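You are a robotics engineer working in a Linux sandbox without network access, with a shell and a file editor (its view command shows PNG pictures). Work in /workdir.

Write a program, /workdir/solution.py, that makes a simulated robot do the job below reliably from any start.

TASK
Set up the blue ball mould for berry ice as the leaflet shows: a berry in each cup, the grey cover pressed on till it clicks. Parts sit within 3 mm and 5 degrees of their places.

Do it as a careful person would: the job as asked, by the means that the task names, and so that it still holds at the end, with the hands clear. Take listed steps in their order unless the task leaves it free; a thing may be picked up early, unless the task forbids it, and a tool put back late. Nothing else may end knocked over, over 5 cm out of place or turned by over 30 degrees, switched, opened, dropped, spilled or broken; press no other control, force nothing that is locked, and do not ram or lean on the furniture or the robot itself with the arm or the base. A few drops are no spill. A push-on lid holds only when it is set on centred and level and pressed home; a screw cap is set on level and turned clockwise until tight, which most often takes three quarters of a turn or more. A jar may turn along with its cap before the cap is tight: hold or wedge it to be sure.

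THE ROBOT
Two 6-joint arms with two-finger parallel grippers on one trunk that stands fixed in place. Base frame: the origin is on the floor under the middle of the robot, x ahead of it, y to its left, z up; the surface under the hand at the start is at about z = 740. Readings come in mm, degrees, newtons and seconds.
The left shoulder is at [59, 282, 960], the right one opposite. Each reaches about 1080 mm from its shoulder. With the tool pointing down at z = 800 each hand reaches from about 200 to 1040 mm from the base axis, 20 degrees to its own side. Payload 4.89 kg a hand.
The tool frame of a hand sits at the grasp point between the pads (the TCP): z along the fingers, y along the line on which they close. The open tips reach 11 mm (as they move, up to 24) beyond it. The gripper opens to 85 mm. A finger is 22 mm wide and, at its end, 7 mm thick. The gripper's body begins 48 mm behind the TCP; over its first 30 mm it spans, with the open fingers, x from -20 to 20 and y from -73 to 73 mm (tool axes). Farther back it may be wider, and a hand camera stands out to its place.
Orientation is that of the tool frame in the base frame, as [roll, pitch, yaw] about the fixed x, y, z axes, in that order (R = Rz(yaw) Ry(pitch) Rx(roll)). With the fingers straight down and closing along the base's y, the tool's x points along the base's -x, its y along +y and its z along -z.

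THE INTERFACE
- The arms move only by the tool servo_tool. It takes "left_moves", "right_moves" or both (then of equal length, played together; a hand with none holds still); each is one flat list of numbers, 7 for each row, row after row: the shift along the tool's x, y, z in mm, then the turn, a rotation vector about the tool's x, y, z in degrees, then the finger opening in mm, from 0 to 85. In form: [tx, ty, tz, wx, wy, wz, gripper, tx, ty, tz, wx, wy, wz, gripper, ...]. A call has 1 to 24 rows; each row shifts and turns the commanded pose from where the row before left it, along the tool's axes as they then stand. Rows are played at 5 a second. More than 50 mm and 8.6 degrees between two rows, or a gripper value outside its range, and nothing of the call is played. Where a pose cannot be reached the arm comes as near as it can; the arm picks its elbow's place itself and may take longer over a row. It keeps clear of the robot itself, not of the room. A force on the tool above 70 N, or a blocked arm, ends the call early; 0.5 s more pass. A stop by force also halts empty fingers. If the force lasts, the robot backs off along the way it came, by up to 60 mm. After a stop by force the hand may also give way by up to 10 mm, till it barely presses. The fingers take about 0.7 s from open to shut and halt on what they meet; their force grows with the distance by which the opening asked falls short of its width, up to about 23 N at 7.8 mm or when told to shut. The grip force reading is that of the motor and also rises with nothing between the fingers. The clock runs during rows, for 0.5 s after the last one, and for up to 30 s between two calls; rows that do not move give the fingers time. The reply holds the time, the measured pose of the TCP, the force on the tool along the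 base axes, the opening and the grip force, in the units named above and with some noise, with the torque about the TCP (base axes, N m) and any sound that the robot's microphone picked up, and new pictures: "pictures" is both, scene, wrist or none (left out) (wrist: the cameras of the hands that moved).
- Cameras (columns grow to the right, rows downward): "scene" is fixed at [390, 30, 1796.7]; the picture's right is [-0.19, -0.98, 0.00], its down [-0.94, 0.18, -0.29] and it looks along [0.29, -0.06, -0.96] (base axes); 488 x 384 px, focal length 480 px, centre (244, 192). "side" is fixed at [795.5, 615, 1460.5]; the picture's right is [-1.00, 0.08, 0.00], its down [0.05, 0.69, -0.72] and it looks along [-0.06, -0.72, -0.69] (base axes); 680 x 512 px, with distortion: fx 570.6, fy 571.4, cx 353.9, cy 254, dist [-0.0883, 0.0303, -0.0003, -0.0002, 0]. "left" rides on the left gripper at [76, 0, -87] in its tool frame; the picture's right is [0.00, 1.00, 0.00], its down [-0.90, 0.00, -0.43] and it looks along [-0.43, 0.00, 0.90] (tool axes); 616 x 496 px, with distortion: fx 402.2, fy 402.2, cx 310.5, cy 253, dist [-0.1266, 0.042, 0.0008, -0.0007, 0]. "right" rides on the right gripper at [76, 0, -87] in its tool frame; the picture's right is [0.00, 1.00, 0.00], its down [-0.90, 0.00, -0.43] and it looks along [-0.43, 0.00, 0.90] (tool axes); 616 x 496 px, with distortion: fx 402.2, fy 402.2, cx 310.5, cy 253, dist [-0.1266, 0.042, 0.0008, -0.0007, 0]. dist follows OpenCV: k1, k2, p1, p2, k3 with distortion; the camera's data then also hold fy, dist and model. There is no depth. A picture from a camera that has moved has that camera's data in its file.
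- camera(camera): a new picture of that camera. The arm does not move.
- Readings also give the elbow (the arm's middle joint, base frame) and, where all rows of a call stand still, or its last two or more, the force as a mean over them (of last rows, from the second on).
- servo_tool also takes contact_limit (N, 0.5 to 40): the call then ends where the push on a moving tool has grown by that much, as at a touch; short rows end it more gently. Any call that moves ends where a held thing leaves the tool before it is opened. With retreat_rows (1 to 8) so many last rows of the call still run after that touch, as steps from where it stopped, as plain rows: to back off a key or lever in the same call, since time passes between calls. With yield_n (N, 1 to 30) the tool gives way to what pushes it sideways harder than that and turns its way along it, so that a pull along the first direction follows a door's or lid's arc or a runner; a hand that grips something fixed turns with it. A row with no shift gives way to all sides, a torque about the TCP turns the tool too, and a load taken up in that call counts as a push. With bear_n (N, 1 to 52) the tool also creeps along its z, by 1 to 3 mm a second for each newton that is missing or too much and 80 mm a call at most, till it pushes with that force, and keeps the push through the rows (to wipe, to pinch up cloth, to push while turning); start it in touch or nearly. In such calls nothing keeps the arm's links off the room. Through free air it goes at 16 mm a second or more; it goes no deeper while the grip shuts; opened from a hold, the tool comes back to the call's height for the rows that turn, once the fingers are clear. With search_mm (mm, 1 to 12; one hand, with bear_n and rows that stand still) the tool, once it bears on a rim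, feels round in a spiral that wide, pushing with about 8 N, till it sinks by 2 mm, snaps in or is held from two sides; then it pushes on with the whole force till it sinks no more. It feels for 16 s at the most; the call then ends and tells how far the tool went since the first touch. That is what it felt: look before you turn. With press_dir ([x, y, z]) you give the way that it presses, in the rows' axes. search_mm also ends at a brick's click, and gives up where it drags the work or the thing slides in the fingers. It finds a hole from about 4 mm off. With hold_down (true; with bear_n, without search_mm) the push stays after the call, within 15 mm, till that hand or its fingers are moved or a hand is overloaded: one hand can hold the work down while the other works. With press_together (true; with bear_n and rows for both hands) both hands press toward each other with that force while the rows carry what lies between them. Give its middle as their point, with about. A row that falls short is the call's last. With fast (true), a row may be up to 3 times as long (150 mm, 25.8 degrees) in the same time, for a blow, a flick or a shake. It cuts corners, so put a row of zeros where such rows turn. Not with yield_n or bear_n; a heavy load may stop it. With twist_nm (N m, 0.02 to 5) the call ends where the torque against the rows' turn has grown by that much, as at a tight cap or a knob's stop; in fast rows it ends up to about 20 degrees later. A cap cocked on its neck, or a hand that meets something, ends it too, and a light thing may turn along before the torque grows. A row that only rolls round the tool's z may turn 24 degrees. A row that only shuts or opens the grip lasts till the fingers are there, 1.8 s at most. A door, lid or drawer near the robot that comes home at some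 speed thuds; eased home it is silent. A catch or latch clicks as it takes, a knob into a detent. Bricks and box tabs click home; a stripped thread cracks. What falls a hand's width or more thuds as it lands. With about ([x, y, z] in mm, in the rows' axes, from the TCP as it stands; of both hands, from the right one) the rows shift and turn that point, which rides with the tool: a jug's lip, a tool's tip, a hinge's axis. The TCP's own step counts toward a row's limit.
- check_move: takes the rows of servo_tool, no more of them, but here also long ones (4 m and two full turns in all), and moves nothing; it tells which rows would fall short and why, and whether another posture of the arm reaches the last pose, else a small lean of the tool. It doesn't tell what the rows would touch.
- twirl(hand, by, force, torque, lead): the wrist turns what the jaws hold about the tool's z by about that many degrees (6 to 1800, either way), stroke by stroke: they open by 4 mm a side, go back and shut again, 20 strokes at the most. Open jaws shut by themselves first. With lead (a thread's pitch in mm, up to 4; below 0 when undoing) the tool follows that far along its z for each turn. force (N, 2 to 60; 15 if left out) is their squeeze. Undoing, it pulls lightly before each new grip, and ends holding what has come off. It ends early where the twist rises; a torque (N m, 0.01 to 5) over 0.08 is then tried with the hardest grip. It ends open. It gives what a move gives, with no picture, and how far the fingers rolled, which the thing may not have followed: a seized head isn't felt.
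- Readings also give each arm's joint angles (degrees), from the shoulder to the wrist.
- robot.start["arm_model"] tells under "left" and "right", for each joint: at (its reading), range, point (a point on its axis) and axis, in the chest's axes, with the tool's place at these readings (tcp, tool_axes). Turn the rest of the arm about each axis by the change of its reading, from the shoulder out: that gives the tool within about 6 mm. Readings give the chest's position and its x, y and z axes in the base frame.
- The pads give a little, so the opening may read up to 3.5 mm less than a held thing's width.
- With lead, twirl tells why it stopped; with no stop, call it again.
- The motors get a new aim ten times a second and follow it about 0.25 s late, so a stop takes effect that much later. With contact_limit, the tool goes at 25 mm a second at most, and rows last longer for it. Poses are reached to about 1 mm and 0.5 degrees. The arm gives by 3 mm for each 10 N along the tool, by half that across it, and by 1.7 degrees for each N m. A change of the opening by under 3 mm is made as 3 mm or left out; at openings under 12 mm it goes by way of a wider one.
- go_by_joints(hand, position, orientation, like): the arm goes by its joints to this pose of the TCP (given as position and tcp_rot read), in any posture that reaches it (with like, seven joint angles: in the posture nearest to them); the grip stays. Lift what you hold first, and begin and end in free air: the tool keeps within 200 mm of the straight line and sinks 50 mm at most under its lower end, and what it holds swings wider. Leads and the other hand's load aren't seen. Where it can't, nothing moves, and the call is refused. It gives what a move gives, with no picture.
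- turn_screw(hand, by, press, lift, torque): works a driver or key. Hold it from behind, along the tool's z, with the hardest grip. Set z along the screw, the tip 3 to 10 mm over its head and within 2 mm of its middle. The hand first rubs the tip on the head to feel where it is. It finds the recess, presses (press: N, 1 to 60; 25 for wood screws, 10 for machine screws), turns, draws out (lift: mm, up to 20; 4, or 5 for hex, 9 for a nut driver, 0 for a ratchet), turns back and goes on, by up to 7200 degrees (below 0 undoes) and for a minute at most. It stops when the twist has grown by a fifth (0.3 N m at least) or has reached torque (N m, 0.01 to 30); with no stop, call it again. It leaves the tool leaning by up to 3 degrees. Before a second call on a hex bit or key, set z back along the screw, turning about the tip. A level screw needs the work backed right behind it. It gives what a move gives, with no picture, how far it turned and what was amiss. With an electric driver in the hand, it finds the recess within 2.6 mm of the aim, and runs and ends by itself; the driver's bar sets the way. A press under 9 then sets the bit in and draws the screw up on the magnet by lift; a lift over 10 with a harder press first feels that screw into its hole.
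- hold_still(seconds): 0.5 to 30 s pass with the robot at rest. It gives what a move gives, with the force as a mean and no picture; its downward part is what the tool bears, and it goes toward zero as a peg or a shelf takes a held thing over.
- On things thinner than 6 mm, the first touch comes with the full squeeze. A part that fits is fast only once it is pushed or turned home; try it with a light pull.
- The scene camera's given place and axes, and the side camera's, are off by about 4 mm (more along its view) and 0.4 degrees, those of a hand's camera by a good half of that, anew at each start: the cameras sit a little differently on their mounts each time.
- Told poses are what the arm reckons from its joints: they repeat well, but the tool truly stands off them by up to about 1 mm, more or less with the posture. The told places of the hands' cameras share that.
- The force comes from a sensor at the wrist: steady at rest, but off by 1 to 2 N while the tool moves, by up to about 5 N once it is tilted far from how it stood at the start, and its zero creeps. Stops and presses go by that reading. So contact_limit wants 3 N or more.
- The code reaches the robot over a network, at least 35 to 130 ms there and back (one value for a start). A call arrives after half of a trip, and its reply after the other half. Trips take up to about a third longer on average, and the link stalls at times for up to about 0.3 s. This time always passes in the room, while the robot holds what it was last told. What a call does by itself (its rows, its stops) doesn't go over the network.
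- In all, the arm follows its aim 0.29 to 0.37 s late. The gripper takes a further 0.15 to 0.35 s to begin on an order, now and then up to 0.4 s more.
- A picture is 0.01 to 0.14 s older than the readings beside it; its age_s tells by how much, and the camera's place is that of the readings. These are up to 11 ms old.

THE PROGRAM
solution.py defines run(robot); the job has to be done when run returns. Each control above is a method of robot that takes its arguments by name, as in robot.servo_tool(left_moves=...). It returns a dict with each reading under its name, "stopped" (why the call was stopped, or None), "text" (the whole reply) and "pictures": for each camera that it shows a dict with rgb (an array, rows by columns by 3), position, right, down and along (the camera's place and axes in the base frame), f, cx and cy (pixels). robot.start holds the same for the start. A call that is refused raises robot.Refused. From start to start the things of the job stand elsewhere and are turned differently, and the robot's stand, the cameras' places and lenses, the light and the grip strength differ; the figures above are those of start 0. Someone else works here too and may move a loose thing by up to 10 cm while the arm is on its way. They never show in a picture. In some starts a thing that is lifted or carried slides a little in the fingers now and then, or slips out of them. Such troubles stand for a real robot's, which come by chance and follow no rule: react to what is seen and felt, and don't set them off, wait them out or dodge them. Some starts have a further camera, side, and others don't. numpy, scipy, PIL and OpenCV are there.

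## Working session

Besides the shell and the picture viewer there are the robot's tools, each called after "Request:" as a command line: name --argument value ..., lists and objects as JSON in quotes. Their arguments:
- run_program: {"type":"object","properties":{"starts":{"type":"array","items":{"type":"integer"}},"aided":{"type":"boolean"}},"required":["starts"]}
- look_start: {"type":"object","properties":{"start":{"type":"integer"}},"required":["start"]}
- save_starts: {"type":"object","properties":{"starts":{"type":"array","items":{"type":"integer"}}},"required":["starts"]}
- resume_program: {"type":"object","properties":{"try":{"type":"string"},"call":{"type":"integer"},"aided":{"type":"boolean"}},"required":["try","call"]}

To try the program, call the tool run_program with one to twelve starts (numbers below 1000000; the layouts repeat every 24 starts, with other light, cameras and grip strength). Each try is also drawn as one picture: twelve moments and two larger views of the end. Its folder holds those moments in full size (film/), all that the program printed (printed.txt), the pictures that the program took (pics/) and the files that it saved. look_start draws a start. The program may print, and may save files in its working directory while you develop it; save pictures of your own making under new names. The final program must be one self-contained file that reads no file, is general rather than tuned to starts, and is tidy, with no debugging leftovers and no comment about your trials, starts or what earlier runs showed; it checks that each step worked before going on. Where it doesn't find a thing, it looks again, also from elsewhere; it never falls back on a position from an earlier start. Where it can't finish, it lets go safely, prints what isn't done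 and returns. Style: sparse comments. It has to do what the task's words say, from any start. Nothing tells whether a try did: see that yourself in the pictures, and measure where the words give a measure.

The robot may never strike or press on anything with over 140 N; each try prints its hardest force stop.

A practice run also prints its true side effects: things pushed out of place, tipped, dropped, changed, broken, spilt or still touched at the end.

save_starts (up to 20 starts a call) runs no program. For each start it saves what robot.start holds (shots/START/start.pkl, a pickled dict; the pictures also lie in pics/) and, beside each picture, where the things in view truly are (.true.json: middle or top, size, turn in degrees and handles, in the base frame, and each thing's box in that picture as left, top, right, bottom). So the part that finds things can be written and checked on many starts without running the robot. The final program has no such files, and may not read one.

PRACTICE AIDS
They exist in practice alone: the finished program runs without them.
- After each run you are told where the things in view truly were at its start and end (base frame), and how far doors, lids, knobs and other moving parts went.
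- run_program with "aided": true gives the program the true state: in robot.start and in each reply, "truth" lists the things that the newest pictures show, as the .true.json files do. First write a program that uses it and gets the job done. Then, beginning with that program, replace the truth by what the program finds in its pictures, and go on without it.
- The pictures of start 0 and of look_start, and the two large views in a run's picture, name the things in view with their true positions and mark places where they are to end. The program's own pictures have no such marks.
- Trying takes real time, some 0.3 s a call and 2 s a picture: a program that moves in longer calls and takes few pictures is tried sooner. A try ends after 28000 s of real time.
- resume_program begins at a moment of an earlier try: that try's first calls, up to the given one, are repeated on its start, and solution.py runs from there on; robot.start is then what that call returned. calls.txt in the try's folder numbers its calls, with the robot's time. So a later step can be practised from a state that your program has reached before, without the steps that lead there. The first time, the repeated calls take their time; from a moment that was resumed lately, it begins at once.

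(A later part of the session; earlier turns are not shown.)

```bash
cd /workdir && cat dev/vis.py dev/vis2.py dev/vis3.py
```

```text
class View:
    """A picture with its camera; mount corrects a hand camera's told axes (radians) and place (mm)."""

    def __init__(self, picture, mount=np.zeros(6), hand=None):
        self.picture = picture
        left, _, right = np.linalg.svd([picture["right"], picture["down"], picture["along"]])
        self.axes = Rotation.from_rotvec(mount[:3]).as_matrix() @ left @ right
        self.place = picture["position"] + mount[3:] @ self.axes
        self.lens = np.array([[picture["f"], 0, picture["cx"]],
                              [0, picture.get("fy", picture["f"]), picture["cy"]], [0, 0, 1]], float)
        self.dist = np.array(picture.get("dist", np.zeros(5)), float)
        self.rgb = np.asarray(picture["rgb"], np.float32)
        self.white = np.percentile(self.rgb[::8, ::8].max(-1), 85)
        self.free = np.ones(self.rgb.shape[:2], np.uint8)
        if hand is not None:
            self.hide_fingers(*hand)

    def hide_fingers(self, position, axes, width):
        tip, inner = tip_reach(width), width / 2
        pad = [(12, inner - 2, tip + 1), (12, inner + 9, tip + 1), (12, inner - 2, tip - 42), (12, inner + 19, tip - 25)]
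        link = [(16, inner, tip - 38), (16, inner + 23, tip - 33), (16, inner / 2, -60), (16, inner + 42, -48)]
        for part in (pad, link):
            for side in (1, -1):
                corners = np.array([(sign * x, side * y, z) for x, y, z in part for sign in (1, -1)])
                pixels = self.project(position + corners @ axes.T)
                cv2.fillConvexPoly(self.free, cv2.convexHull(pixels.astype(np.int32)), 0)

    def project(self, points):
        q = (points - self.place) @ self.axes.T
        x, y = np.moveaxis(q[..., :2] / np.maximum(q[..., 2:], 1e-3), -1, 0)
        k1, k2, p1, p2, k3 = self.dist
        r = np.minimum(x * x + y * y, 2.0)
        gain = 1 + r * (k1 + r * (k2 + r * k3))
        bent = np.stack([x * gain + 2 * p1 * x * y + p2 * (r + 2 * x * x),
                         y * gain + p1 * (r + 2 * y * y) + 2 * p2 * x * y], -1)
        return np.clip(bent * np.diag(self.lens)[:2] + self.lens[:2, 2], -5000, 5000)

    def slide(self, point, z):
        """The point on the same line of sight at another height."""
        return self.place + (point - self.place) * (z - self.place[2]) / (point[..., 2:] - self.place[2])

    def sample(self, points, image=None):
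        """Values of the picture at a 2-D array of points, and which of the points it shows."""
        pixels = self.project(points).astype(np.float32)
        values = cv2.remap(self.rgb if image is None else image, pixels, None, cv2.INTER_LINEAR,
                           borderMode=cv2.BORDER_REPLICATE)
        return values, cv2.remap(self.free, pixels, None, cv2.INTER_NEAREST) > 0


class Plan:
    """A view redrawn on a level square grid."""

    def __init__(self, view, centre, half, cell):
        self.cell = cell
        steps = np.arange(-half, half + cell / 2, cell)
        self.points = centre + np.stack([*np.meshgrid(steps, steps), np.zeros((len(steps),) * 2)], -1)
        self.rgb, self.seen = view.sample(self.points)
        self.seen &= (self.points[..., 0] > WORK_AREA[0]) & (self.points[..., 0] < WORK_AREA[1])

    def around(self, half):
        steps = np.arange(-int(half / self.cell), int(half / self.cell) + 1) * self.cell
        return np.meshgrid(steps, steps)


def correlate(image, kernel):
    return cv2.filter2D(image.astype(np.float32), -1, kernel.astype(np.float32), borderType=cv2.BORDER_CONSTANT)


def tints(rgb):
    """Redness and blueness as log ratios to green."""
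    logs = np.log(np.maximum(rgb, 0) + 6)
    return logs[..., 0] - logs[..., 1], logs[..., 2] - logs[..., 1]


def is_blue(rgb):
    red, blue = tints(rgb)
    return (blue - red > 0.55) & (blue > 0.1)


def circle(count):
    angles = np.arange(count) * 2 * np.pi / count
    return np.stack([np.cos(angles), np.sin(angles), 0 * angles], -1)


class Pose:
    """The middle of the cups' rims or of the funnels' tops, the long side's heading, and a level rotation vector."""

    def __init__(self, middle, yaw, tilt=(0.0, 0.0)):
        self.middle, self.yaw, self.tilt = np.array(middle, float), yaw, np.array(tilt, float)
        self.axes = Rotation.from_rotvec([*tilt, 0], degrees=True).as_matrix() @ turn(yaw)

    def at(self, local):
        return self.middle + np.asarray(local, float) @ self.axes.T

    def local(self, points):
        return (points - self.middle) @ self.axes

    def covers(self, points, size=1.0):
        local = self.local(points)
        return outline_size(local[..., 0], local[..., 1]) < size

    def differs(self, other):
        """The largest shift of a cup between the two poses, the half turn aside."""
        turned = np.radians(abs(wrap(self.yaw - other.yaw, 180)))
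        return apart(self.middle, other.middle) + turned * np.linalg.norm(CUPS[0])


def outline_size(x, y):
    """1 on the outline of the mould's top, less inside."""
    return ((np.abs(x) / MOULD_HALF[0]) ** 5 + (np.abs(y) / MOULD_HALF[1]) ** 5) ** 0.2


def cup_distances(mould, points):
    return np.linalg.norm((mould.local(points)[..., None, :] - CUPS)[..., :2], axis=-1)


def spot_mould(view, near, half):
    plan = Plan(view, at_height(near, MOULD_TOP), half, 2.5)
    blue = is_blue(plan.rgb) & plan.seen
    if blue.sum() * plan.cell ** 2 < 4000:
        return None
    top = blue & (plan.rgb[..., 2] > 0.68 * np.percentile(plan.rgb[..., 2][blue], 80))
    x, y = plan.around(110)
    best = (0.0, None)
    for yaw in range(0, 180, 4):
        local = np.stack([x, y, 0 * x], -1) @ turn(yaw)
        size = outline_size(local[..., 0], local[..., 1])
        cups = cup_distances(Pose((0, 0, 0), 0), local).min(-1) < CUP_RADIUS
        face, border = (size < 1) & ~cups, (size > 1) & (size < 1.2)
        score = (correlate(top, face / face.sum() - cups / cups.sum() - border / border.sum() / 2)
                 + correlate(blue, cups / cups.sum() - border / border.sum()) / 2)
        peak = np.unravel_index(score.argmax(), score.shape)
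        if score[peak] > best[0]:
            best = (score[peak], Pose(plan.points[peak], yaw))
    return best[1] if best[0] > 0.45 else None


def rim_points(view, pose, play):
    """Where the cups' dark insides end, near their expected rims, and the cup of each such point."""
    radii = CUP_RADIUS + np.arange(-play - 1, play + 1.01, 0.25)
    rays = np.tile(circle(36), (len(CUPS), 1))
    cup = np.repeat(np.arange(len(CUPS)), 36)
    rgb, seen = view.sample(pose.at(CUPS[cup, None] + rays[:, None] * radii[:, None]))
    level = cv2.GaussianBlur(rgb[..., 2], (9, 1), 1.5)
    rise = (level[:, 8:] - level[:, :-8]) * is_blue(rgb)[:, 8:]
    rows, peak = np.arange(len(rise)), rise.argmax(1)
    good = seen.all(1) & (rise[rows, peak] > 0.12 * level[rows, peak + 8] + 3)
    near_peak = np.abs(np.arange(rise.shape[1]) - peak[:, None]) < 6
    weight = np.maximum(rise - 0.6 * rise[rows, peak, None], 0) * near_peak
    radius = (weight * radii[4:-4]).sum(1) / (weight.sum(1) + 1e-9)
    return pose.at(CUPS[cup] + rays * radius[:, None])[good], cup[good]


def fit_mould(view, pose, height_play=0.2):
    """The pose that fits the cups' rims near a guess, or None where too little of them agrees."""
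    for play in (6, 3, 2):
        points, cup = rim_points(view, pose, play)
        if len(points) < 40:
            return None

        def misses(p):
            rims = np.linalg.norm(view.slide(points, p[2]) - Pose(p[:3], p[3]).at(CUPS[cup]), axis=1) - CUP_RADIUS
            return np.append(rims, 0.2 * (p[2] - MOULD_TOP) / height_play)

        fit = least_squares(misses, [*pose.middle, pose.yaw], loss="soft_l1", f_scale=play / 8)
        pose = Pose(fit.x[:3], fit.x[3])
    agrees = np.abs(fit.fun[:-1]) < 1.0
    cups_seen = (np.bincount(cup[agrees], minlength=len(CUPS)) >= 14).sum()
    fits = agrees.mean() > 0.7 and cups_seen >= 2 and abs(pose.middle[2] - MOULD_TOP) < 14
    return pose if fits and outline_match(view, pose) > 0.8 else None


def outline_match(view, pose):
    """The blue share of the mould's face less that of the table round it."""
    plan = Plan(view, pose.middle, 150, 2.5)
    face = pose.covers(plan.points, 0.95) & (cup_distances(pose, plan.points).min(-1) > CUP_RADIUS + 2)
    body = pose.covers(plan.points, 1.05) | pose.covers(view.slide(plan.points, TABLE), 1.05)
    face, border = face & plan.seen, pose.covers(plan.points, 1.6) & ~body & plan.seen
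    blue = is_blue(plan.rgb)
    return (blue & face).sum() / (face.sum() + 1) - (blue & border).sum() / (border.sum() + 1)


def see_mould(view, guess, height_play=0.2):
    """The mould where it is thought to be, or else anywhere in the view, turned as nearly as can be like the guess."""
    pose = fit_mould(view, guess, height_play)
    if pose is None:
        rough = spot_mould(view, guess.middle, 280)
        pose = rough and fit_mould(view, rough, height_play)
    return pose and Pose(view.slide(pose.middle, MOULD_TOP), guess.yaw + wrap(pose.yaw - guess.yaw, 180))


def solve_mount(views, marks, shape, z):
    """The camera's mount error, and the largest miss, from where several views put the marks of one level shape."""
    pixels = np.array([view.project(mark) for view, mark in zip(views, marks)])
    middle, side = marks[0].mean(axis=0), marks[0][-1] - marks[0][0]
    yaw = bearing(side) - bearing(shape[-1] - shape[0])
    scales = np.array([np.linalg.norm(middle - view.place) / view.lens[0, 0] for view in views])

    def misses(p):
        points = Pose([p[6], p[7], z], yaw + p[8]).at(shape)
        seen = np.array([View(view.picture, p[:6]).project(points) for view in views])
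        return np.append((seen - pixels) * scales[:, None, None], [*(0.3 * p[:6] / MOUNT_SPREAD), 0.01 * p[8]])

    fit = least_squares(misses, [0, 0, 0, 0, 0, 0, *middle[:2], 0], x_scale="jac")
    return fit.x[:6], np.abs(fit.fun[:-7]).max()


def berry_colours(view, rgb):
    red, blue = tints(rgb)
    return {"raspberry": (red > 0.6) & (rgb[..., 0] > 0.17 * view.white) & (blue > -0.15),
            "blackberry": (rgb.max(-1) < 0.3 * view.white) & (red > -0.08) & (red < 0.65) & (blue > -0.08),
            "gooseberry": (blue < -0.4 - np.maximum(4 * red, 0)) & (rgb[..., 1] > 0.2 * view.white)}


def spot_berries(view, kind, near, half):
    """Points on the lines of sight of round patches of this berry's colour and size."""
    plan = Plan(view, at_height(near, BOARD + 7), half, max(0.7, half / 400))
    rgb = cv2.GaussianBlur(plan.rgb, None, 1 / plan.cell)
    mask = berry_colours(view, rgb)[kind] & plan.seen
    distance = np.hypot(*plan.around(20))
    core, halo = distance < 8.5, (distance > 15) & (distance < 20)
    score = correlate(mask, core / core.sum() - 1.5 * halo / halo.sum())
    found = []
    while score.max() > 0.55:
        middle = peak = plan.points[np.unravel_index(score.argmax(), score.shape)]
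        for _ in range(3):
            patch = mask & (np.linalg.norm(plan.points - middle, axis=-1) < 14)
            middle = plan.points[patch].mean(axis=0)
        score[np.linalg.norm(plan.points - peak, axis=-1) < 18] = 0
        red, blue = tints(np.median(rgb[patch], axis=0))
        if kind != "blackberry" or (blue > 0.1 and red + blue > 0.18):  # purple, unlike black print
            found.append(middle)
    return sorted(found, key=lambda point: apart(point, near))


def cup_contents(view, mould):
    """For each cup the kind of berry in it, "empty", or None where that can't be seen."""
    disc = np.concatenate([circle(16) * radius for radius in (2.5, 5, 7)])
    rgb, seen = view.sample(mould.at(CUPS[:, None] + disc - CUP_DROP * UP), cv2.GaussianBlur(view.rgb, None, 1.5))
    colours = {"empty": is_blue(rgb) & (tints(rgb)[0] < -0.1), **berry_colours(view, rgb)}
    shares = np.array([(mask & seen).sum(1) / np.maximum(seen.sum(1), 1) for mask in colours.values()])
    return [list(colours)[share.argmax()] if share.max() > 0.4 and shown > 0.4 else None
            for share, shown in zip(shares.T, seen.mean(1))]


def shared_cups(view, mould):
    """Each cup that holds two berries, with the kind and offset of the outer one and the way from the other to it."""
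    sights = [(kind, view.slide(sight, MOULD_TOP - 4)) for kind in KINDS
              for sight in spot_berries(view, kind, view.slide(mould.middle, BOARD + 7), 100)]
    for cup, rim in enumerate(mould.at(CUPS)):
        inside = sorted((berry for berry in sights if apart(berry[1], rim) < CUP_RADIUS),
                        key=lambda berry: apart(berry[1], rim))
        if len(inside) > 1:
            kind, outer = inside[-1]
            yield cup, kind, at_height(outer - rim, 0), bearing(outer - inside[0][1])


def berries_show(view, mould):
    """Whether a bright berry is seen where it should be, as it is even through the cover."""
    return any(found == kind != "blackberry" for found, kind in zip(cup_contents(view, mould), RECIPE))


def berry_offset(view, mould, cup, kind):
    """From the middle of a cup to that of the berry in it."""
    rim = mould.at(CUPS[cup])
    plan = Plan(view, at_height(rim, CUP_FLOOR + BERRY_MIDDLE[kind]), CUP_RADIUS, 0.5)
    red, green, blue = np.moveaxis(cv2.GaussianBlur(plan.rgb, None, 2), -1, 0)
    inside = np.linalg.norm(view.slide(plan.points, MOULD_TOP) - rim, axis=-1) < CUP_RADIUS
    colour = green - blue if kind == "gooseberry" else red - green
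    weight = near = np.clip(colour / max(np.percentile(colour[inside], 88), 1), 1e-6, 0.6) * inside
    for _ in range(5):
        middle = np.average(plan.points, axis=(0, 1), weights=near)
        near = weight * (np.linalg.norm(plan.points - middle, axis=-1) < 13)
    return at_height(middle - rim, 0)


def long_axis(view, berry):
    """The heading of a blackberry's length, from its outline."""
    sight = (berry - view.place) / np.linalg.norm(berry - view.place)
    frame = view.axes[:2] - np.outer(view.axes[:2] @ sight, sight)
    frame = np.linalg.qr(frame.T)[0].T
    grid = np.stack(np.meshgrid(*[np.arange(-15, 15.1, 0.3)] * 2), -1)
    rgb = cv2.GaussianBlur(view.sample(berry + grid @ frame)[0], None, 3)
    reach, purple = np.linalg.norm(grid, axis=-1), rgb[..., 0] - rgb[..., 1]
    mask = (berry_colours(view, rgb)["blackberry"] & (reach < 14.5)) | (reach < 8)
    weight = np.clip(purple / max(np.median(purple[reach < 8]), 1), 1e-6, 0.3)
    along = np.linalg.eigh(np.cov(grid[mask].T, aweights=weight[mask]))[1][:, 1] @ frame
    return bearing(along - sight * along[2] / sight[2])


def wood_warmth(view):
    """How much more red than blue the table looks in a wide view."""
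    red, blue = tints(view.rgb)
    plain = (view.free > 0) & (red > -0.05) & (red < 0.5) & (blue > -0.6) & (view.rgb.max(-1) > 0.4 * view.white)
    return np.percentile((red - blue)[plain], 80) if plain.any() else 0.4


def relief(view, warmth):
    """For each pixel, how high a thing of its colour stands."""
    rgb = cv2.GaussianBlur(view.rgb, None, 1.5)
    red, blue = tints(rgb)
    berry = np.any(list(berry_colours(view, rgb).values()), axis=0)
    berry = cv2.morphologyEx(berry.astype(np.uint8), cv2.MORPH_OPEN, np.ones((7, 7))) > 0
    return np.select([berry, is_blue(rgb), red - blue < min(0.45 * warmth, warmth - 0.17)],
                     [BOARD + 2 * BERRY_RADIUS, MOULD_TOP, BOARD], TABLE).astype(np.float32)


def ground_under(view, heights, sight):
    def share(level):
        foot = at_height(view.slide(sight, level + BERRY_RADIUS), level)
        levels, seen = view.sample(foot + circle(48) * np.arange(8, 19, 2.0)[:, None, None], heights)
        return (levels[seen] == level).sum() / max((levels[seen] <= MOULD_TOP).sum(), 1)

    return MOULD_TOP if share(MOULD_TOP) > 0.7 else BOARD if share(BOARD) > 0.55 else TABLE


def free_spot(view, near):
    """A clear level place near a point, on a board if there is one."""
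    plan = Plan(view, near, 200, 2.0)
    levels, _ = view.sample(plan.points, relief(view, wood_warmth(view)))
    best = (np.inf, None)
    for level, cost in ((BOARD, 0), (TABLE, 200)):
        clear = np.pad((levels == level) & plan.seen, 1).astype(np.uint8)
        room = cv2.distanceTransform(clear, cv2.DIST_L2, 5)[1:-1, 1:-1] * plan.cell
        costs = np.where(room > 38, cost + np.linalg.norm(plan.points - near, axis=-1) - room, np.inf)
        if costs.min() < best[0]:
            best = (costs.min(), at_height(plan.points.reshape(-1, 3)[costs.argmin()], level))
    return best[1]


def spot_cover(view, near, half, avoid=None):
    """The clear cover shows only by its edges: looks for its rings, six times over."""
    cell = max(1.0, half / 260)
    domes = 0
    for radius, height in COVER_RINGS[:2]:
        plan = Plan(view, near + height * UP, half, cell)
        grey = cv2.GaussianBlur(np.log(plan.rgb.sum(-1) + 20), None, 0.6)
        slope = (np.gradient(grey, axis=1) + 1j * np.gradient(grey, axis=0)) / cell
        grain = slope ** 2 / (np.abs(slope) ** 2 + 0.03 ** 2) * plan.seen
        x, y = plan.around(radius + 5)
        ring = np.exp(-0.5 * ((np.hypot(x, y) - radius) / 1.5) ** 2)
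        ring = ring / ring.sum() * np.exp(2j * np.arctan2(y, x))
        domes = domes + np.clip(correlate(grain.real, ring.real) + correlate(grain.imag, ring.imag), 0, 0.5) / 2
    if avoid is not None:
        domes[avoid.covers(view.slide(plan.points, MOULD_TOP))] = 0
    best = (0.0, None)
    for yaw in range(0, 180, 2):
        shifts = np.round(CUPS @ turn(yaw).T / cell).astype(int)
        score = sum(np.roll(domes, (-dy, -dx), axis=(0, 1)) for dx, dy, _ in shifts) / len(CUPS)
        peak = np.unravel_index(score.argmax(), score.shape)
        if score[peak] > best[0]:
            best = (score[peak], Pose(plan.points[peak], yaw))
    return best[1] if best[0] > 0.1 else None


def ring_scores(view, pose):
    """For each ring of each dome, how well the picture's edges run along it, and how much of it is seen."""
    radius, height = np.array(COVER_RINGS).T[:, :, None, None, None]
    rays = circle(48)[:, None]
    radii = radius + np.arange(-1.5, 1.6, 0.5)[:, None]
    points = pose.at(CUPS[:, None, None, None] + rays * radii + height * UP)
    rgb, seen = view.sample(points.reshape(-1, points.shape[-2], 3))
    grey, seen = np.log(rgb.sum(-1) + 20).reshape(points.shape[:-1]), seen.reshape(points.shape[:-1])
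    across = np.gradient(grey, 0.5, axis=-1)
    along = (np.roll(grey, 1, axis=-2) - np.roll(grey, -1, axis=-2)) / (radii[..., 0] * 4 * np.pi / 48)
    weight = seen * np.hanning(9)[1:-1] / (48 * 4)
    return ((across ** 2 - along ** 2) / (across ** 2 + along ** 2 + 0.05 ** 2) * weight).sum((-2, -1)), weight.sum((-2, -1))


def refine_cover(view, pose, rises):
    def moved(p):
        middle = view.slide(pose.middle + at_height(p, 0), pose.middle[2] + 3 * p[2])
        return Pose(middle, pose.yaw + p[3], pose.tilt + 2 * p[4:])

    def misfit(p):
        return 0.004 * np.linalg.norm(p[4:]) - ring_scores(view, moved(p))[0].mean()

    def descend(p):
        simplex = p + np.vstack([np.zeros(6), 1.5 * np.eye(6)])
        return minimize(misfit, p, method="Nelder-Mead", options={"initial_simplex": simplex, "xatol": 0.05})

    best = min((descend(np.array([0, 0, rise / 3, 0, 0, 0])) for rise in rises), key=lambda fit: fit.fun)
    return moved(descend(best.x).x)


def fit_cover(view, guess):
    """The pose that fits the cover's rings near a guess, which may be a dome out; None where they don't show."""
    pose = refine_cover(view, guess, (-6, 0, 6))
    others = [Pose(pose.at(PITCH * heading(way)), pose.yaw, pose.tilt) for way in (0, 90, 180, 270)]
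    others += [Pose(pose.at(PITCH / 2 ** 0.5 * heading(way)), pose.yaw + 90, pose.tilt) for way in (45, 135, 225, 315)]
    other = max(others, key=lambda other: ring_scores(view, other)[0].mean())
    if ring_scores(view, other)[0].mean() > ring_scores(view, pose)[0].mean() + 0.03:
        pose = refine_cover(view, other, (0,))
    scores, seen = (values[:, :2] for values in ring_scores(view, pose))
    rings_show, domes_show = scores.sum(0) > 0.3 * seen.sum(0), scores.sum(1) > 0.2 * seen.sum(1) - 0.03
    return pose if seen.mean() > 0.5 and rings_show.all() and domes_show.all() else None
```

```bash
cd /workdir && cat dev/debug.py dev/x12.py; grep -n -E "INSPECT|DROP|take_out|pinch_in_cup|roll|SHARED" runs/030_start15/log.txt | cut -c1-260 | head -90
```

```text
import functools, time as _time, traceback
np.set_printoptions(precision=1, suppress=True, linewidth=200)
_LOG = []
_T = {}
_N = [0, 0.0]
def _fmt(v):
    if isinstance(v, Pose): return f"P({np.round(v.middle,1)},{v.yaw:.1f},{np.round(v.tilt,1)})"
    if isinstance(v, View): return f"V{v.n}"
    if isinstance(v, Arm): return v.side
    if isinstance(v, np.ndarray):
        if v.shape == (3, 3):
            y, l = split_attitude(v); return f"A({y:.0f},{np.linalg.norm(l):.0f})"
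        return str(np.round(v, 1)) if v.size < 10 else '#'
    if isinstance(v, (list, tuple)): return '[' + ','.join(_fmt(x) for x in v) + ']'
    if isinstance(v, (float, np.floating)): return f"{v:.2f}"
    if isinstance(v, Job): return ''
    return str(v)
def _log(s): _LOG.append(f"{_N[0]:3d} {_N[1]:6.1f} {s}")
def _wrap(owner, name, args=True):
    f = owner[name] if isinstance(owner, dict) else getattr(owner, name)
    @functools.wraps(f)
    def g(*a, **k):
        r = f(*a, **k)
        _log(f"{name}({','.join(_fmt(x) for x in a) if args else ''}) -> {_fmt(r)}")
        return r
    if isinstance(owner, dict): owner[name] = g
    else: setattr(owner, name, g)
_vi = View.__init__
def _vinit(self, *a, **k): _vi(self, *a, **k); self.n = _N[0]
View.__init__ = _vinit
for _n in ('see_mould', 'cup_contents', 'ground_under', 'free_spot', 'berries_show', 'long_axis', 'fit_cover', 'spot_cover', 'spot_mould'): _wrap(globals(), _n)
_wrap(globals(), 'solve_mount', False); _wrap(globals(), 'best_grasp', False)
for _n in ('loose_berries', 'pick', 'pinch_in_cup', 'roll', 'fetch', 'take_out', 'press_cover', 'cover_is_seated'): _wrap(Job, _n)
_wrap(Arm, 'feel')
_J = []
_ji = Job.__init__
def _jinit(self, r): _ji(self, r); _J.append(self)
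Job.__init__ = _jinit
_ins = Job.inspect
def _inspect(self):
    _ins(self); T = self.right.reply.get('truth') or []; M = [t for t in T if 'mould' in t['name']]; s = ''
    for cup, k in enumerate(self.contents):
        if k in KINDS:
            s += f" | {cup}{k[0]} {self.offsets[cup][:2]}"
            B = [t for t in T if k in t['name']]
            if M and B:
                P = Pose(at_height(M[0]['centre'], 765), M[0]['yaw'] + wrap(self.mould.yaw - M[0]['yaw'] + 90) // 180 * 180); P = Pose(P.middle, self.mould.yaw + wrap(M[0]['yaw'] - self.mould.yaw, 180))
                t = min(B, key=lambda t: apart(t['centre'], P.at(CUPS[cup]))); s += f" T{(np.array(t['centre']) - P.at(CUPS[cup]))[:2]}t{t['tilt']}"
    _log('INSPECT' + s + (f' SHARED {self.shared}' if self.shared else ''))
Job.inspect = _inspect
class _Robot:
    def __init__(self, r):
        self.r, self.start, self.Refused = r, r.start, r.Refused
        self.note(r.start)
    def note(self, reply):
        _N[1] = reply.get('t', 0)
        for t in reply.get('truth') or []:
            old = _T.setdefault(t['name'], [])
            if not any(np.linalg.norm(np.subtract(t['centre'], o)) < 2.5 for o in old):
                old.append(t['centre']); _log(f"  TRUTH {t['name']} {t['centre']} yaw {t['yaw']} tilt {t['tilt']}")
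    def camera(self, **k):
        r = self.r.camera(**k); _N[0] += 1; self.note(r); return r
    def servo_tool(self, **k):
        r = self.r.servo_tool(**k); _N[0] += 1; self.note(r)
        s = 'left' if 'left_moves' in k else 'right'
        m = k[s + '_moves']; held = ''
        if m[-1] == 12 and r[s + '_grip_width'] > 15 and r.get('truth'):
            P = np.array(r[s + '_position']); A = Rotation.from_euler('xyz', r[s + '_tcp_rot'], degrees=True).as_matrix()
            B = [t for t in r['truth'] if 'frozen' in t['name'] or 'dome' in t['name']]
            if B: t = min(B, key=lambda t: np.linalg.norm(t['centre'] - P)); held = f" HELD {(t['centre'] - P) @ A} t{t['tilt']}"
        _log(f"    . {s[0]} n{len(m)//7} g{m[-1]:.0f} {np.array(r[s+'_position'])} w{r[s+'_grip_width']:.1f} gf{r[s+'_gripper_force']:.0f} F{np.array(r[s+'_ft_force'])}"
             + held + (' pic' if r.get('pictures') else '') + (f" HEARD {r['heard']}" if r.get('heard') else '') + (f" STOP {r['stopped'][:110]}" if r['stopped'] else ''))
        return r
_run = run
def run(robot):
    try:
        _run(_Robot(robot))
    except Exception:
        print(traceback.format_exc()[-900:])
    finally:
        open('log.txt', 'w').write('\n'.join(_LOG) + '\n')
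        print('nudges', _J[0].nudges if _J else None, end=' ')
        print('events', *[l.split()[0] + ':' + ('LEFT' + l.split()[5] if 'left the tool' in l else l[l.index('STOP' if 'STOP' in l else 'HEARD'):][:70]) for l in _LOG if 'HEARD' in l or ('STOP' in l and 'changed by as much' not in l)][:14])


_carry, _plain = Job.carry, run
def run(robot):
    rng = np.random.default_rng(int(robot.start['right_position'][0] * 10)); left = [7]
    def carry(self, arm, point, axes):
        if left[0] and arm.holds() and self.mould.covers(point) and rng.random() < 0.55:
            left[0] -= 1
            rows = arm.rows([(tips_at(at_height(point, MOULD_TOP + 23), axes, arm.width), axes)], 40)
            k = max(0, len(rows) - int(rng.integers(2, 7)))
            for row in rows[k:]: row[6] = 28
            arm.play(rows); arm.set_opening(SHUT); _log(f"DROP at row {k} of {len(rows)}")
            return False
        return _carry(self, arm, point, axes)
    Job.carry = carry; Job.close = lambda self: None
    _plain(robot)
39: 15   30.2 INSPECT
72: 31   54.7 INSPECT | 0r [-0.6  1.9] T[-0.5  1. ]t0
135: 65  119.0 INSPECT | 0r [-0.7  2. ] T[0.5 2. ]t0 | 5r [ 0.7 -0. ] T[ 0.5 -0. ]t0
150: 74  133.0 pinch_in_cup(,0) -> True
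164: 81  143.8 INSPECT | 0r [ 0.2 -0. ] T[0.5 0. ]t0 | 5r [ 0.8 -0.1] T[-0.5 -0. ]t0
230:115  209.6 INSPECT | 0r [ 0.3 -0. ] T[0.5 0. ]t0 | 1b [ 1.5 -0.1] T[ 2.7 -0.4]t99 | 5r [ 0.9 -0.2] T[ 0.5 -1. ]t0
279:143  267.9 DROP at row 4 of 9
295:150  280.3 INSPECT | 0r [0.4 0. ] T[0.5 0. ]t0 | 1b [1.2 0.1] T[ 2.7 -0.4]t99 | 5r [ 0.8 -0.3] T[ 0.5 -1. ]t0
360:180  333.6 INSPECT | 0r [0.2 0.4] T[0.5 0. ]t0 | 1b [1.1 0. ] T[ 1.7 -0.4]t99 | 4b [2.9 0.7] T[2.3 0.4]t82 | 5r [ 0.8 -0.1] T[ 0.5 -0. ]t0
373:187  343.8 pinch_in_cup(,4) -> True
388:194  353.2 INSPECT | 0r [0.2 0.4] T[ 0.5 -1. ]t0 | 1b [ 1.5 -0.2] T[ 1.7 -1.4]t99 | 4b [-1.1 -0.4] T[-0.7 -1.6]t82 | 5r [ 0.7 -0. ] T[ 0.5 -1. ]t0
409:204  369.6 DROP at row 3 of 5
426:211  382.2 INSPECT | 0r [0.2 0.4] T[ 0.5 -1. ]t0 | 1b [1.3 0.1] T[ 1.7 -1.4]t99 | 2g [-4.5 -1.7] T[-5.1 -2.8]t100 | 4b [-1.4 -0.4] T[-0.7 -1.6]t82 | 5r [ 0.7 -0.2] T[ 0.5 -1. ]t0
438:219  394.8 pinch_in_cup(,2) -> False
454:225  405.8 INSPECT | 0r [0.3 0.5] T[ 0.5 -1. ]t0 | 1b [1.2 0.1] T[ 1.7 -0.4]t99 | 2g [-4.6 -1.6] T[-5.1 -2.8]t100 | 4b [-1.2 -0.2] T[-0.7 -1.6]t82 | 5r [ 0.6 -0. ] T[ 0.5 -0. ]t0
470:235  420.9 pinch_in_cup(,2) -> False
486:241  432.7 INSPECT | 0r [0.2 0.3] T[ 0.5 -1. ]t0 | 1b [1.1 0.1] T[ 1.7 -0.4]t99 | 2g [-4.9 -1.1] T[-5.1 -1.8]t100 | 4b [-1.2 -0.6] T[-0.7 -0.6]t82 | 5r [ 0.8 -0.1] T[ 0.5 -0. ]t0
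502:251  449.0 pinch_in_cup(,2) -> False
514:255  455.6 INSPECT | 0b [-11.4   6. ] T[55.5  7. ]t99 | 1b [ 1.5 -0. ] T[ 2.7 -0.4]t99 | 2g [-4.8 -2.3] T[-5.1 -3.8]t99 | 4b [-4.  -0.1] T[-3.7 -0.6]t99 | 5r [ 0.6 -0. ] T[ 0.5 -0. ]t0 SHARED {0}
529:264  469.7 pinch_in_cup(,0) -> True
539:269  478.4 take_out(,0) -> None
555:275  491.8 INSPECT | 1b [1.4 0.2] T[ 2.7 -0.4]t99 | 2g [-4.9 -2.3] T[-5.1 -3.8]t99 | 4b [-3.8 -0.2] T[-3.7 -0.6]t99 | 5r [0.7 0.2] T[ 0.5 -0. ]t0
567:282  502.1 pinch_in_cup(,4) -> True
589:293  520.2 INSPECT | 1b [1.4 0.1] T[ 2.7 -0.4]t99 | 2g [-4.8 -2.3] T[-5.1 -2.8]t100 | 4b [ 0.1 -0. ] T[ 1.3 -0.6]t99 | 5r [0.6 0.1] T[0.5 1. ]t0
601:301  531.8 pinch_in_cup(,2) -> False
617:307  543.1 INSPECT | 1b [1.5 0.2] T[ 2.7 -1.4]t99 | 2g [-4.7 -2.8] T[-5.1 -3.8]t100 | 4b [-0.2 -0. ] T[ 1.3 -1.6]t99 | 5r [0.7 0.1] T[ 0.5 -0. ]t0
629:315  556.8 pinch_in_cup(,2) -> False
645:321  568.1 INSPECT | 1b [1.7 0.2] T[ 2.7 -1.4]t99 | 2g [-4.7 -1.9] T[-5.1 -2.8]t100 | 4b [ 0.  -0.1] T[ 1.3 -0.6]t99 | 5r [0.7 0.1] T[ 0.5 -0. ]t0
659:330  582.5 pinch_in_cup(,2) -> False
675:336  594.0 INSPECT | 1b [1.3 0.3] T[ 1.7 -1.4]t99 | 2g [-4.4 -2.1] T[-5.1 -3.8]t100 | 4b [-0.1  0. ] T[ 0.3 -1.6]t99 | 5r [0.7 0.3] T[-0.5 -0. ]t0
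691:346  607.4 pinch_in_cup(,2) -> False
707:352  619.4 INSPECT | 1b [ 1.3 -0.1] T[ 1.7 -1.4]t99 | 2g [-4.2 -0.6] T[-5.1 -0.8]t100 | 4b [-0.3 -0.5] T[ 0.3 -0.6]t99 | 5r [ 0.3 -0.2] T[-0.5 -0. ]t0
719:360  631.3 pinch_in_cup(,2) -> False
735:366  642.2 INSPECT | 1b [ 1.3 -0.2] T[ 2.2 -1.3]t99 | 2g [-4.2 -3.1] T[-4.5 -4.7]t100 | 4b [-0.3 -0.5] T[-0.2 -0.7]t99 | 5r [ 0.5 -0.3] T[-0.8 -1. ]t0
749:375  657.2 pinch_in_cup(,2) -> False
765:381  670.0 INSPECT | 1b [ 1.1 -0.2] T[ 1.7 -0.4]t99 | 2g [-3.8 -2.9] T[-5.1 -3.8]t100 | 4b [ 0.  -0.4] T[ 0.3 -0.6]t99 | 5r [ 0.4 -0.3] T[-0.5 -0. ]t0
779:390  681.3 pinch_in_cup(,2) -> False
796:397  694.1 INSPECT | 1b [ 1.3 -0.6] T[ 2.2 -1.3]t99 | 2g [-4. -2.] T[-3.5 -3.7]t100 | 4b [-0.3 -0.7] T[-0.2 -1.7]t99 | 5r [ 0.2 -0.5] T[-0.8 -2. ]t0
810:406  705.8 pinch_in_cup(,2) -> False
826:412  718.7 INSPECT | 1b [ 1.4 -0.5] T[ 2.2 -1.3]t99 | 2g [-3.7 -2. ] T[-3.5 -3.7]t100 | 4b [-0.2 -0.6] T[-0.2 -1.7]t99 | 5r [ 0.2 -0.6] T[ 0.2 -2. ]t0
837:419  731.0 pinch_in_cup(,2) -> True
859:430  749.2 INSPECT | 1b [ 1.2 -0.5] T[ 2.2 -1.3]t99 | 2g [-4.1 -1.5] T[-3.5 -2.7]t100 | 4b [-0.3 -0.8] T[-0.2 -1.7]t99 | 5r [ 0.1 -0.6] T[ 0.2 -2. ]t0
896:449  783.0 INSPECT | 0r [-0.6 -0.3] T[-0.2  0. ]t0 | 1b [ 1.  -0.5] T[ 2.2 -1.3]t99 | 2g [-4.  -1.5] T[-3.5 -2.7]t100 | 4b [-0.4 -0.8] T[-0.2 -0.7]t99 | 5r [ 0.2 -0.6] T[ 0.2 -1. ]t0
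947:477  841.2 DROP at row 0 of 6
964:484  854.0 INSPECT | 0r [-0.6 -0.3] T[-0.2  0. ]t0 | 1b [ 0.8 -0.4] T[ 2.2 -1.3]t99 | 2g [-4.  -1.5] T[-3.5 -2.7]t100 | 4b [-0.6 -0.7] T[-0.2 -0.7]t99 | 5r [ 0.1 -0.5] T[ 0.2 -1. ]t0
984:494  870.3 DROP at row 0 of 5
1001:501  883.1 INSPECT | 0r [-0.5 -0.2] T[-0.2  0. ]t0 | 1b [ 1.3 -0.5] T[ 2.2 -1.3]t99 | 2g [-4.1 -1.5] T[-3.5 -2.7]t100 | 4b [-0.4 -0.7] T[-0.2 -0.7]t99 | 5r [ 0.1 -0.5] T[ 0.2 -1. ]t0
1048:525  925.3 DROP at row 3 of 6
1057:528  929.2 INSPECT | 0g [ 2.8 14.2] T[ 1.8 12. ]t57 | 1b [ 1.  -0.3] T[ 1.2 -1.3]t99 | 2g [-4.  -1.5] T[-4.5 -2.7]t100 | 4b [-0.3 -0.5] T[-0.2 -1.7]t99 | 5r [ 0.1 -0.5] T[-0.8 -1. ]t0 SHARED {0}
1074:537  942.7 pinch_in_cup(,0) -> True
1086:542  951.3 take_out(,0) -> None
1102:548  962.9 INSPECT | 0r [-1.4 -6.3] T[-1.2 -7. ]t0 | 1b [ 1.3 -0.4] T[ 1.2 -1.3]t99 | 2g [-4.  -1.5] T[-4.5 -2.7]t100 | 4b [-0.3 -0.7] T[-0.2 -1.7]t99 | 5r [ 0.1 -0.5] T[-0.8 -1. ]t0
1114:555  975.6 pinch_in_cup(,0) -> True
1137:564  988.7 INSPECT | 0b [-11.5   4.3] T[54.8  8. ]t99 | 1b [ 1.4 -0.3] T[ 2.2 -0.3]t99 | 2g [-4.1 -1.4] T[-4.5 -2.7]t100 | 4b [-0.4 -0.9] T[-0.2 -0.7]t99 | 5r [ 0.1 -0.4] T[-0.8 -1. ]t0 SHARED {0}
1151:573 1002.5 pinch_in_cup(,0) -> True
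1155:575 1006.0 take_out(,0) -> None
1172:582 1018.3 INSPECT | 0r [3.6 1.5] T[3.8 1. ]t0 | 1b [ 1.3 -0.2] T[ 2.2 -0.3]t99 | 2g [-4.1 -1.4] T[-4.5 -2.7]t100 | 4b [-0.1 -0.6] T[-0.2 -0.7]t99 | 5r [ 0.  -0.5] T[-0.8 -1. ]t0
1187:591 1032.3 pinch_in_cup(,0) -> True
1211:602 1049.9 INSPECT | 0r [ 0.1 -0.1] T[ 0.8 -1. ]t0 | 1b [ 1.2 -0.5] T[ 2.2 -1.3]t99 | 2g [-4.2 -1.4] T[-4.5 -2.7]t100 | 4b [-0.3 -0.9] T[-0.2 -1.7]t99 | 5r [ 0.  -0.6] T[-0.8 -1. ]t0
1247:618 1075.7 INSPECT | 0r [ 0.1 -0.1] T[ 1.1 -1. ]t0 | 1b [ 1.3 -0.3] T[ 2.6 -1.2]t99 | 2g [-4.1 -1.5] T[-3.9 -2.5]t100 | 3g [-6.4  4.2] T[-6.1  3.5]t100 | 4b [-0.4 -0.9] T[-0.6 -1.8]t99 | 5r [ 0.1 -0.5] T[-0.1 -1. ]t0
1260:626 1088.5 pinch_in_cup(,3) -> False
1268:628 1091.7 INSPECT | 0r [ 0.3 -0.1] T[ 0.1 -1. ]t0 | 1b [ 1.5 -0.4] T[ 1.6 -1.2]t99 | 2g [-4.1 -1.5] T[-4.9 -2.5]t100 | 3g [-4.8  2.7] T[-5.1  1.5]t100 | 4b [-0.6 -0.7] T[-0.6 -1.8]t99 | 5r [-0.4 -0.6] T[-1.1 -1. ]t0
1280:635 1103.3 pinch_in_cup(,3) -> True
1296:642 1112.7 INSPECT | 0r [ 0.3 -0.1] T[ 1.1 -1. ]t0 | 1b [ 1.6 -0.3] T[ 2.6 -1.2]t99 | 2g [-4.2 -1.5] T[-3.9 -2.5]t100 | 3g [-3.   5.8] T[-2.1  5.5]t100 | 4b [-0.4 -0.6] T[ 0.4 -1.8]t99 | 5r [-0.8 -1. ] T[-1.1 -2. ]t0
1312:652 1127.2 pinch_in_cup(,3) -> False
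1321:655 1131.4 INSPECT | 0r [ 0.7 -0. ] T[ 1.1 -1. ]t0 | 1b [1.5 0.1] T[ 2.6 -1.2]t99 | 2g [-4.2 -1.3] T[-3.9 -2.5]t100 | 3g [-3.3  4.6] T[-2.1  3.5]t100 | 4b [-0.1 -0.4] T[ 0.4 -0.8]t99 | 5r [-0.8 -0.7] T[-1.1 -1. ]t0
1333:663 1144.5 pinch_in_cup(,3) -> False
1341:665 1148.8 INSPECT | 0b [-12.1   4.9] T[55.1  8. ]t99 | 1b [1.8 0.1] T[ 2.6 -1.2]t99 | 2g [-4.2 -1.4] T[-3.9 -2.5]t100 | 3g [-2.4  4.7] T[-1.1  3.5]t100 | 4b [-0.1 -0.4] T[ 0.4 -0.8]t99 | 5r [-0.9 -0.6] T[-1.1 -1. ]t0 SHARED {0}
1358:676 1164.6 pinch_in_cup(,0) -> True
1368:681 1173.4 take_out(,0) -> None
1376:683 1176.2 INSPECT | 1b [1.6 0.1] T[ 2.6 -1.2]t99 | 2g [-4.1 -1.4] T[-3.9 -2.5]t100 | 3g [-2.4  4.7] T[-1.1  3.5]t100 | 4b [ 0.  -0.2] T[ 0.4 -0.8]t99 | 5r [-0.7 -0.6] T[-1.1 -1. ]t0
1388:691 1188.8 pinch_in_cup(,3) -> False
1397:694 1193.9 INSPECT | 1b [ 1.8 -0.1] T[ 2.6 -1.2]t99 | 2g [-4.2 -1.4] T[-3.9 -1.5]t100 | 3g [-2.9  3.9] T[-2.1  3.5]t100 | 4b [ 0.  -0.3] T[ 0.4 -0.8]t99 | 5r [-0.8 -0.5] T[-1.1 -1. ]t0
1411:703 1205.8 pinch_in_cup(,3) -> False
1419:705 1208.3 INSPECT | 1b [ 1.9 -0. ] T[ 2.6 -1.2]t99 | 2g [-4.2 -1.3] T[-3.9 -2.5]t100 | 3g [-3.1  3.2] T[-2.1  2.5]t100 | 4b [-0.1 -0.3] T[ 0.4 -0.8]t99 | 5r [-0.8 -0.7] T[-1.1 -1. ]t0
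1432:713 1220.6 pinch_in_cup(,3) -> False
1440:715 1224.5 INSPECT | 1b [ 1.7 -0.1] T[ 3.1 -1.2]t99 | 2g [-4.2 -1.4] T[-4.2 -2.3]t100 | 3g [-2.2  3.2] T[-1.8  3.3]t100 | 4b [-0.2 -0.5] T[-0.1 -0.8]t99 | 5r [-0.7 -0.7] T[-0.4 -1. ]t0
1452:723 1238.0 pinch_in_cup(,3) -> False
1460:725 1241.9 INSPECT | 1b [1.9 0. ] T[ 3.1 -1.2]t99 | 2g [-4.2 -1.3] T[-4.2 -2.3]t100 | 3g [-2.3  2.8] T[-1.8  2.3]t100 | 4b [-0.1 -0.3] T[-0.1 -0.8]t99 | 5r [-0.7 -0.7] T[-0.4 -1. ]t0
1474:734 1254.1 pinch_in_cup(,3) -> False
1482:736 1257.2 INSPECT | 1b [1.7 0.1] T[ 3.1 -1.2]t99 | 2g [-4.2 -1.3] T[-4.2 -2.3]t100 | 3g [-2.1  2. ] T[-1.8  1.3]t100 | 4b [-0.3 -0.2] T[-0.1 -0.8]t99 | 5r [-0.6 -0.7] T[-0.4 -1. ]t0
1495:744 1270.2 pinch_in_cup(,3) -> False
1503:746 1273.5 INSPECT | 1b [ 1.7 -0.1] T[ 3.1 -1.2]t99 | 2g [-4.2 -1.4] T[-4.2 -2.3]t100 | 3g [-2.3  2.3] T[-1.8  1.3]t100 | 4b [-0.3 -0.3] T[-0.1 -0.8]t99 | 5r [-0.7 -0.7] T[-0.4 -1. ]t0
1517:755 1285.6 pinch_in_cup(,3) -> False
1525:757 1288.8 INSPECT | 1b [1.8 0.3] T[ 3.1 -1.2]t99 | 2g [-4.2 -1.4] T[-4.2 -2.3]t100 | 3g [-1.8  1.6] T[-0.8  1.3]t100 | 4b [-0.5 -0.2] T[-0.1 -0.8]t99 | 5r [-0.7 -0.7] T[-0.4 -1. ]t0
1565:776 1323.4 INSPECT | 0r [0.3 0.1] T[ 0.4 -1. ]t0 | 1b [1.8 0.1] T[ 2.1 -1.2]t99 | 2g [-4.2 -1.3] T[-5.2 -2.3]t100 | 3g [-1.8  1.6] T[-1.8  0.3]t100 | 4b [-0.5 -0.3] T[-0.1 -1.8]t99 | 5r [-0.6 -0.7] T[-1.4 -1. ]t0
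```

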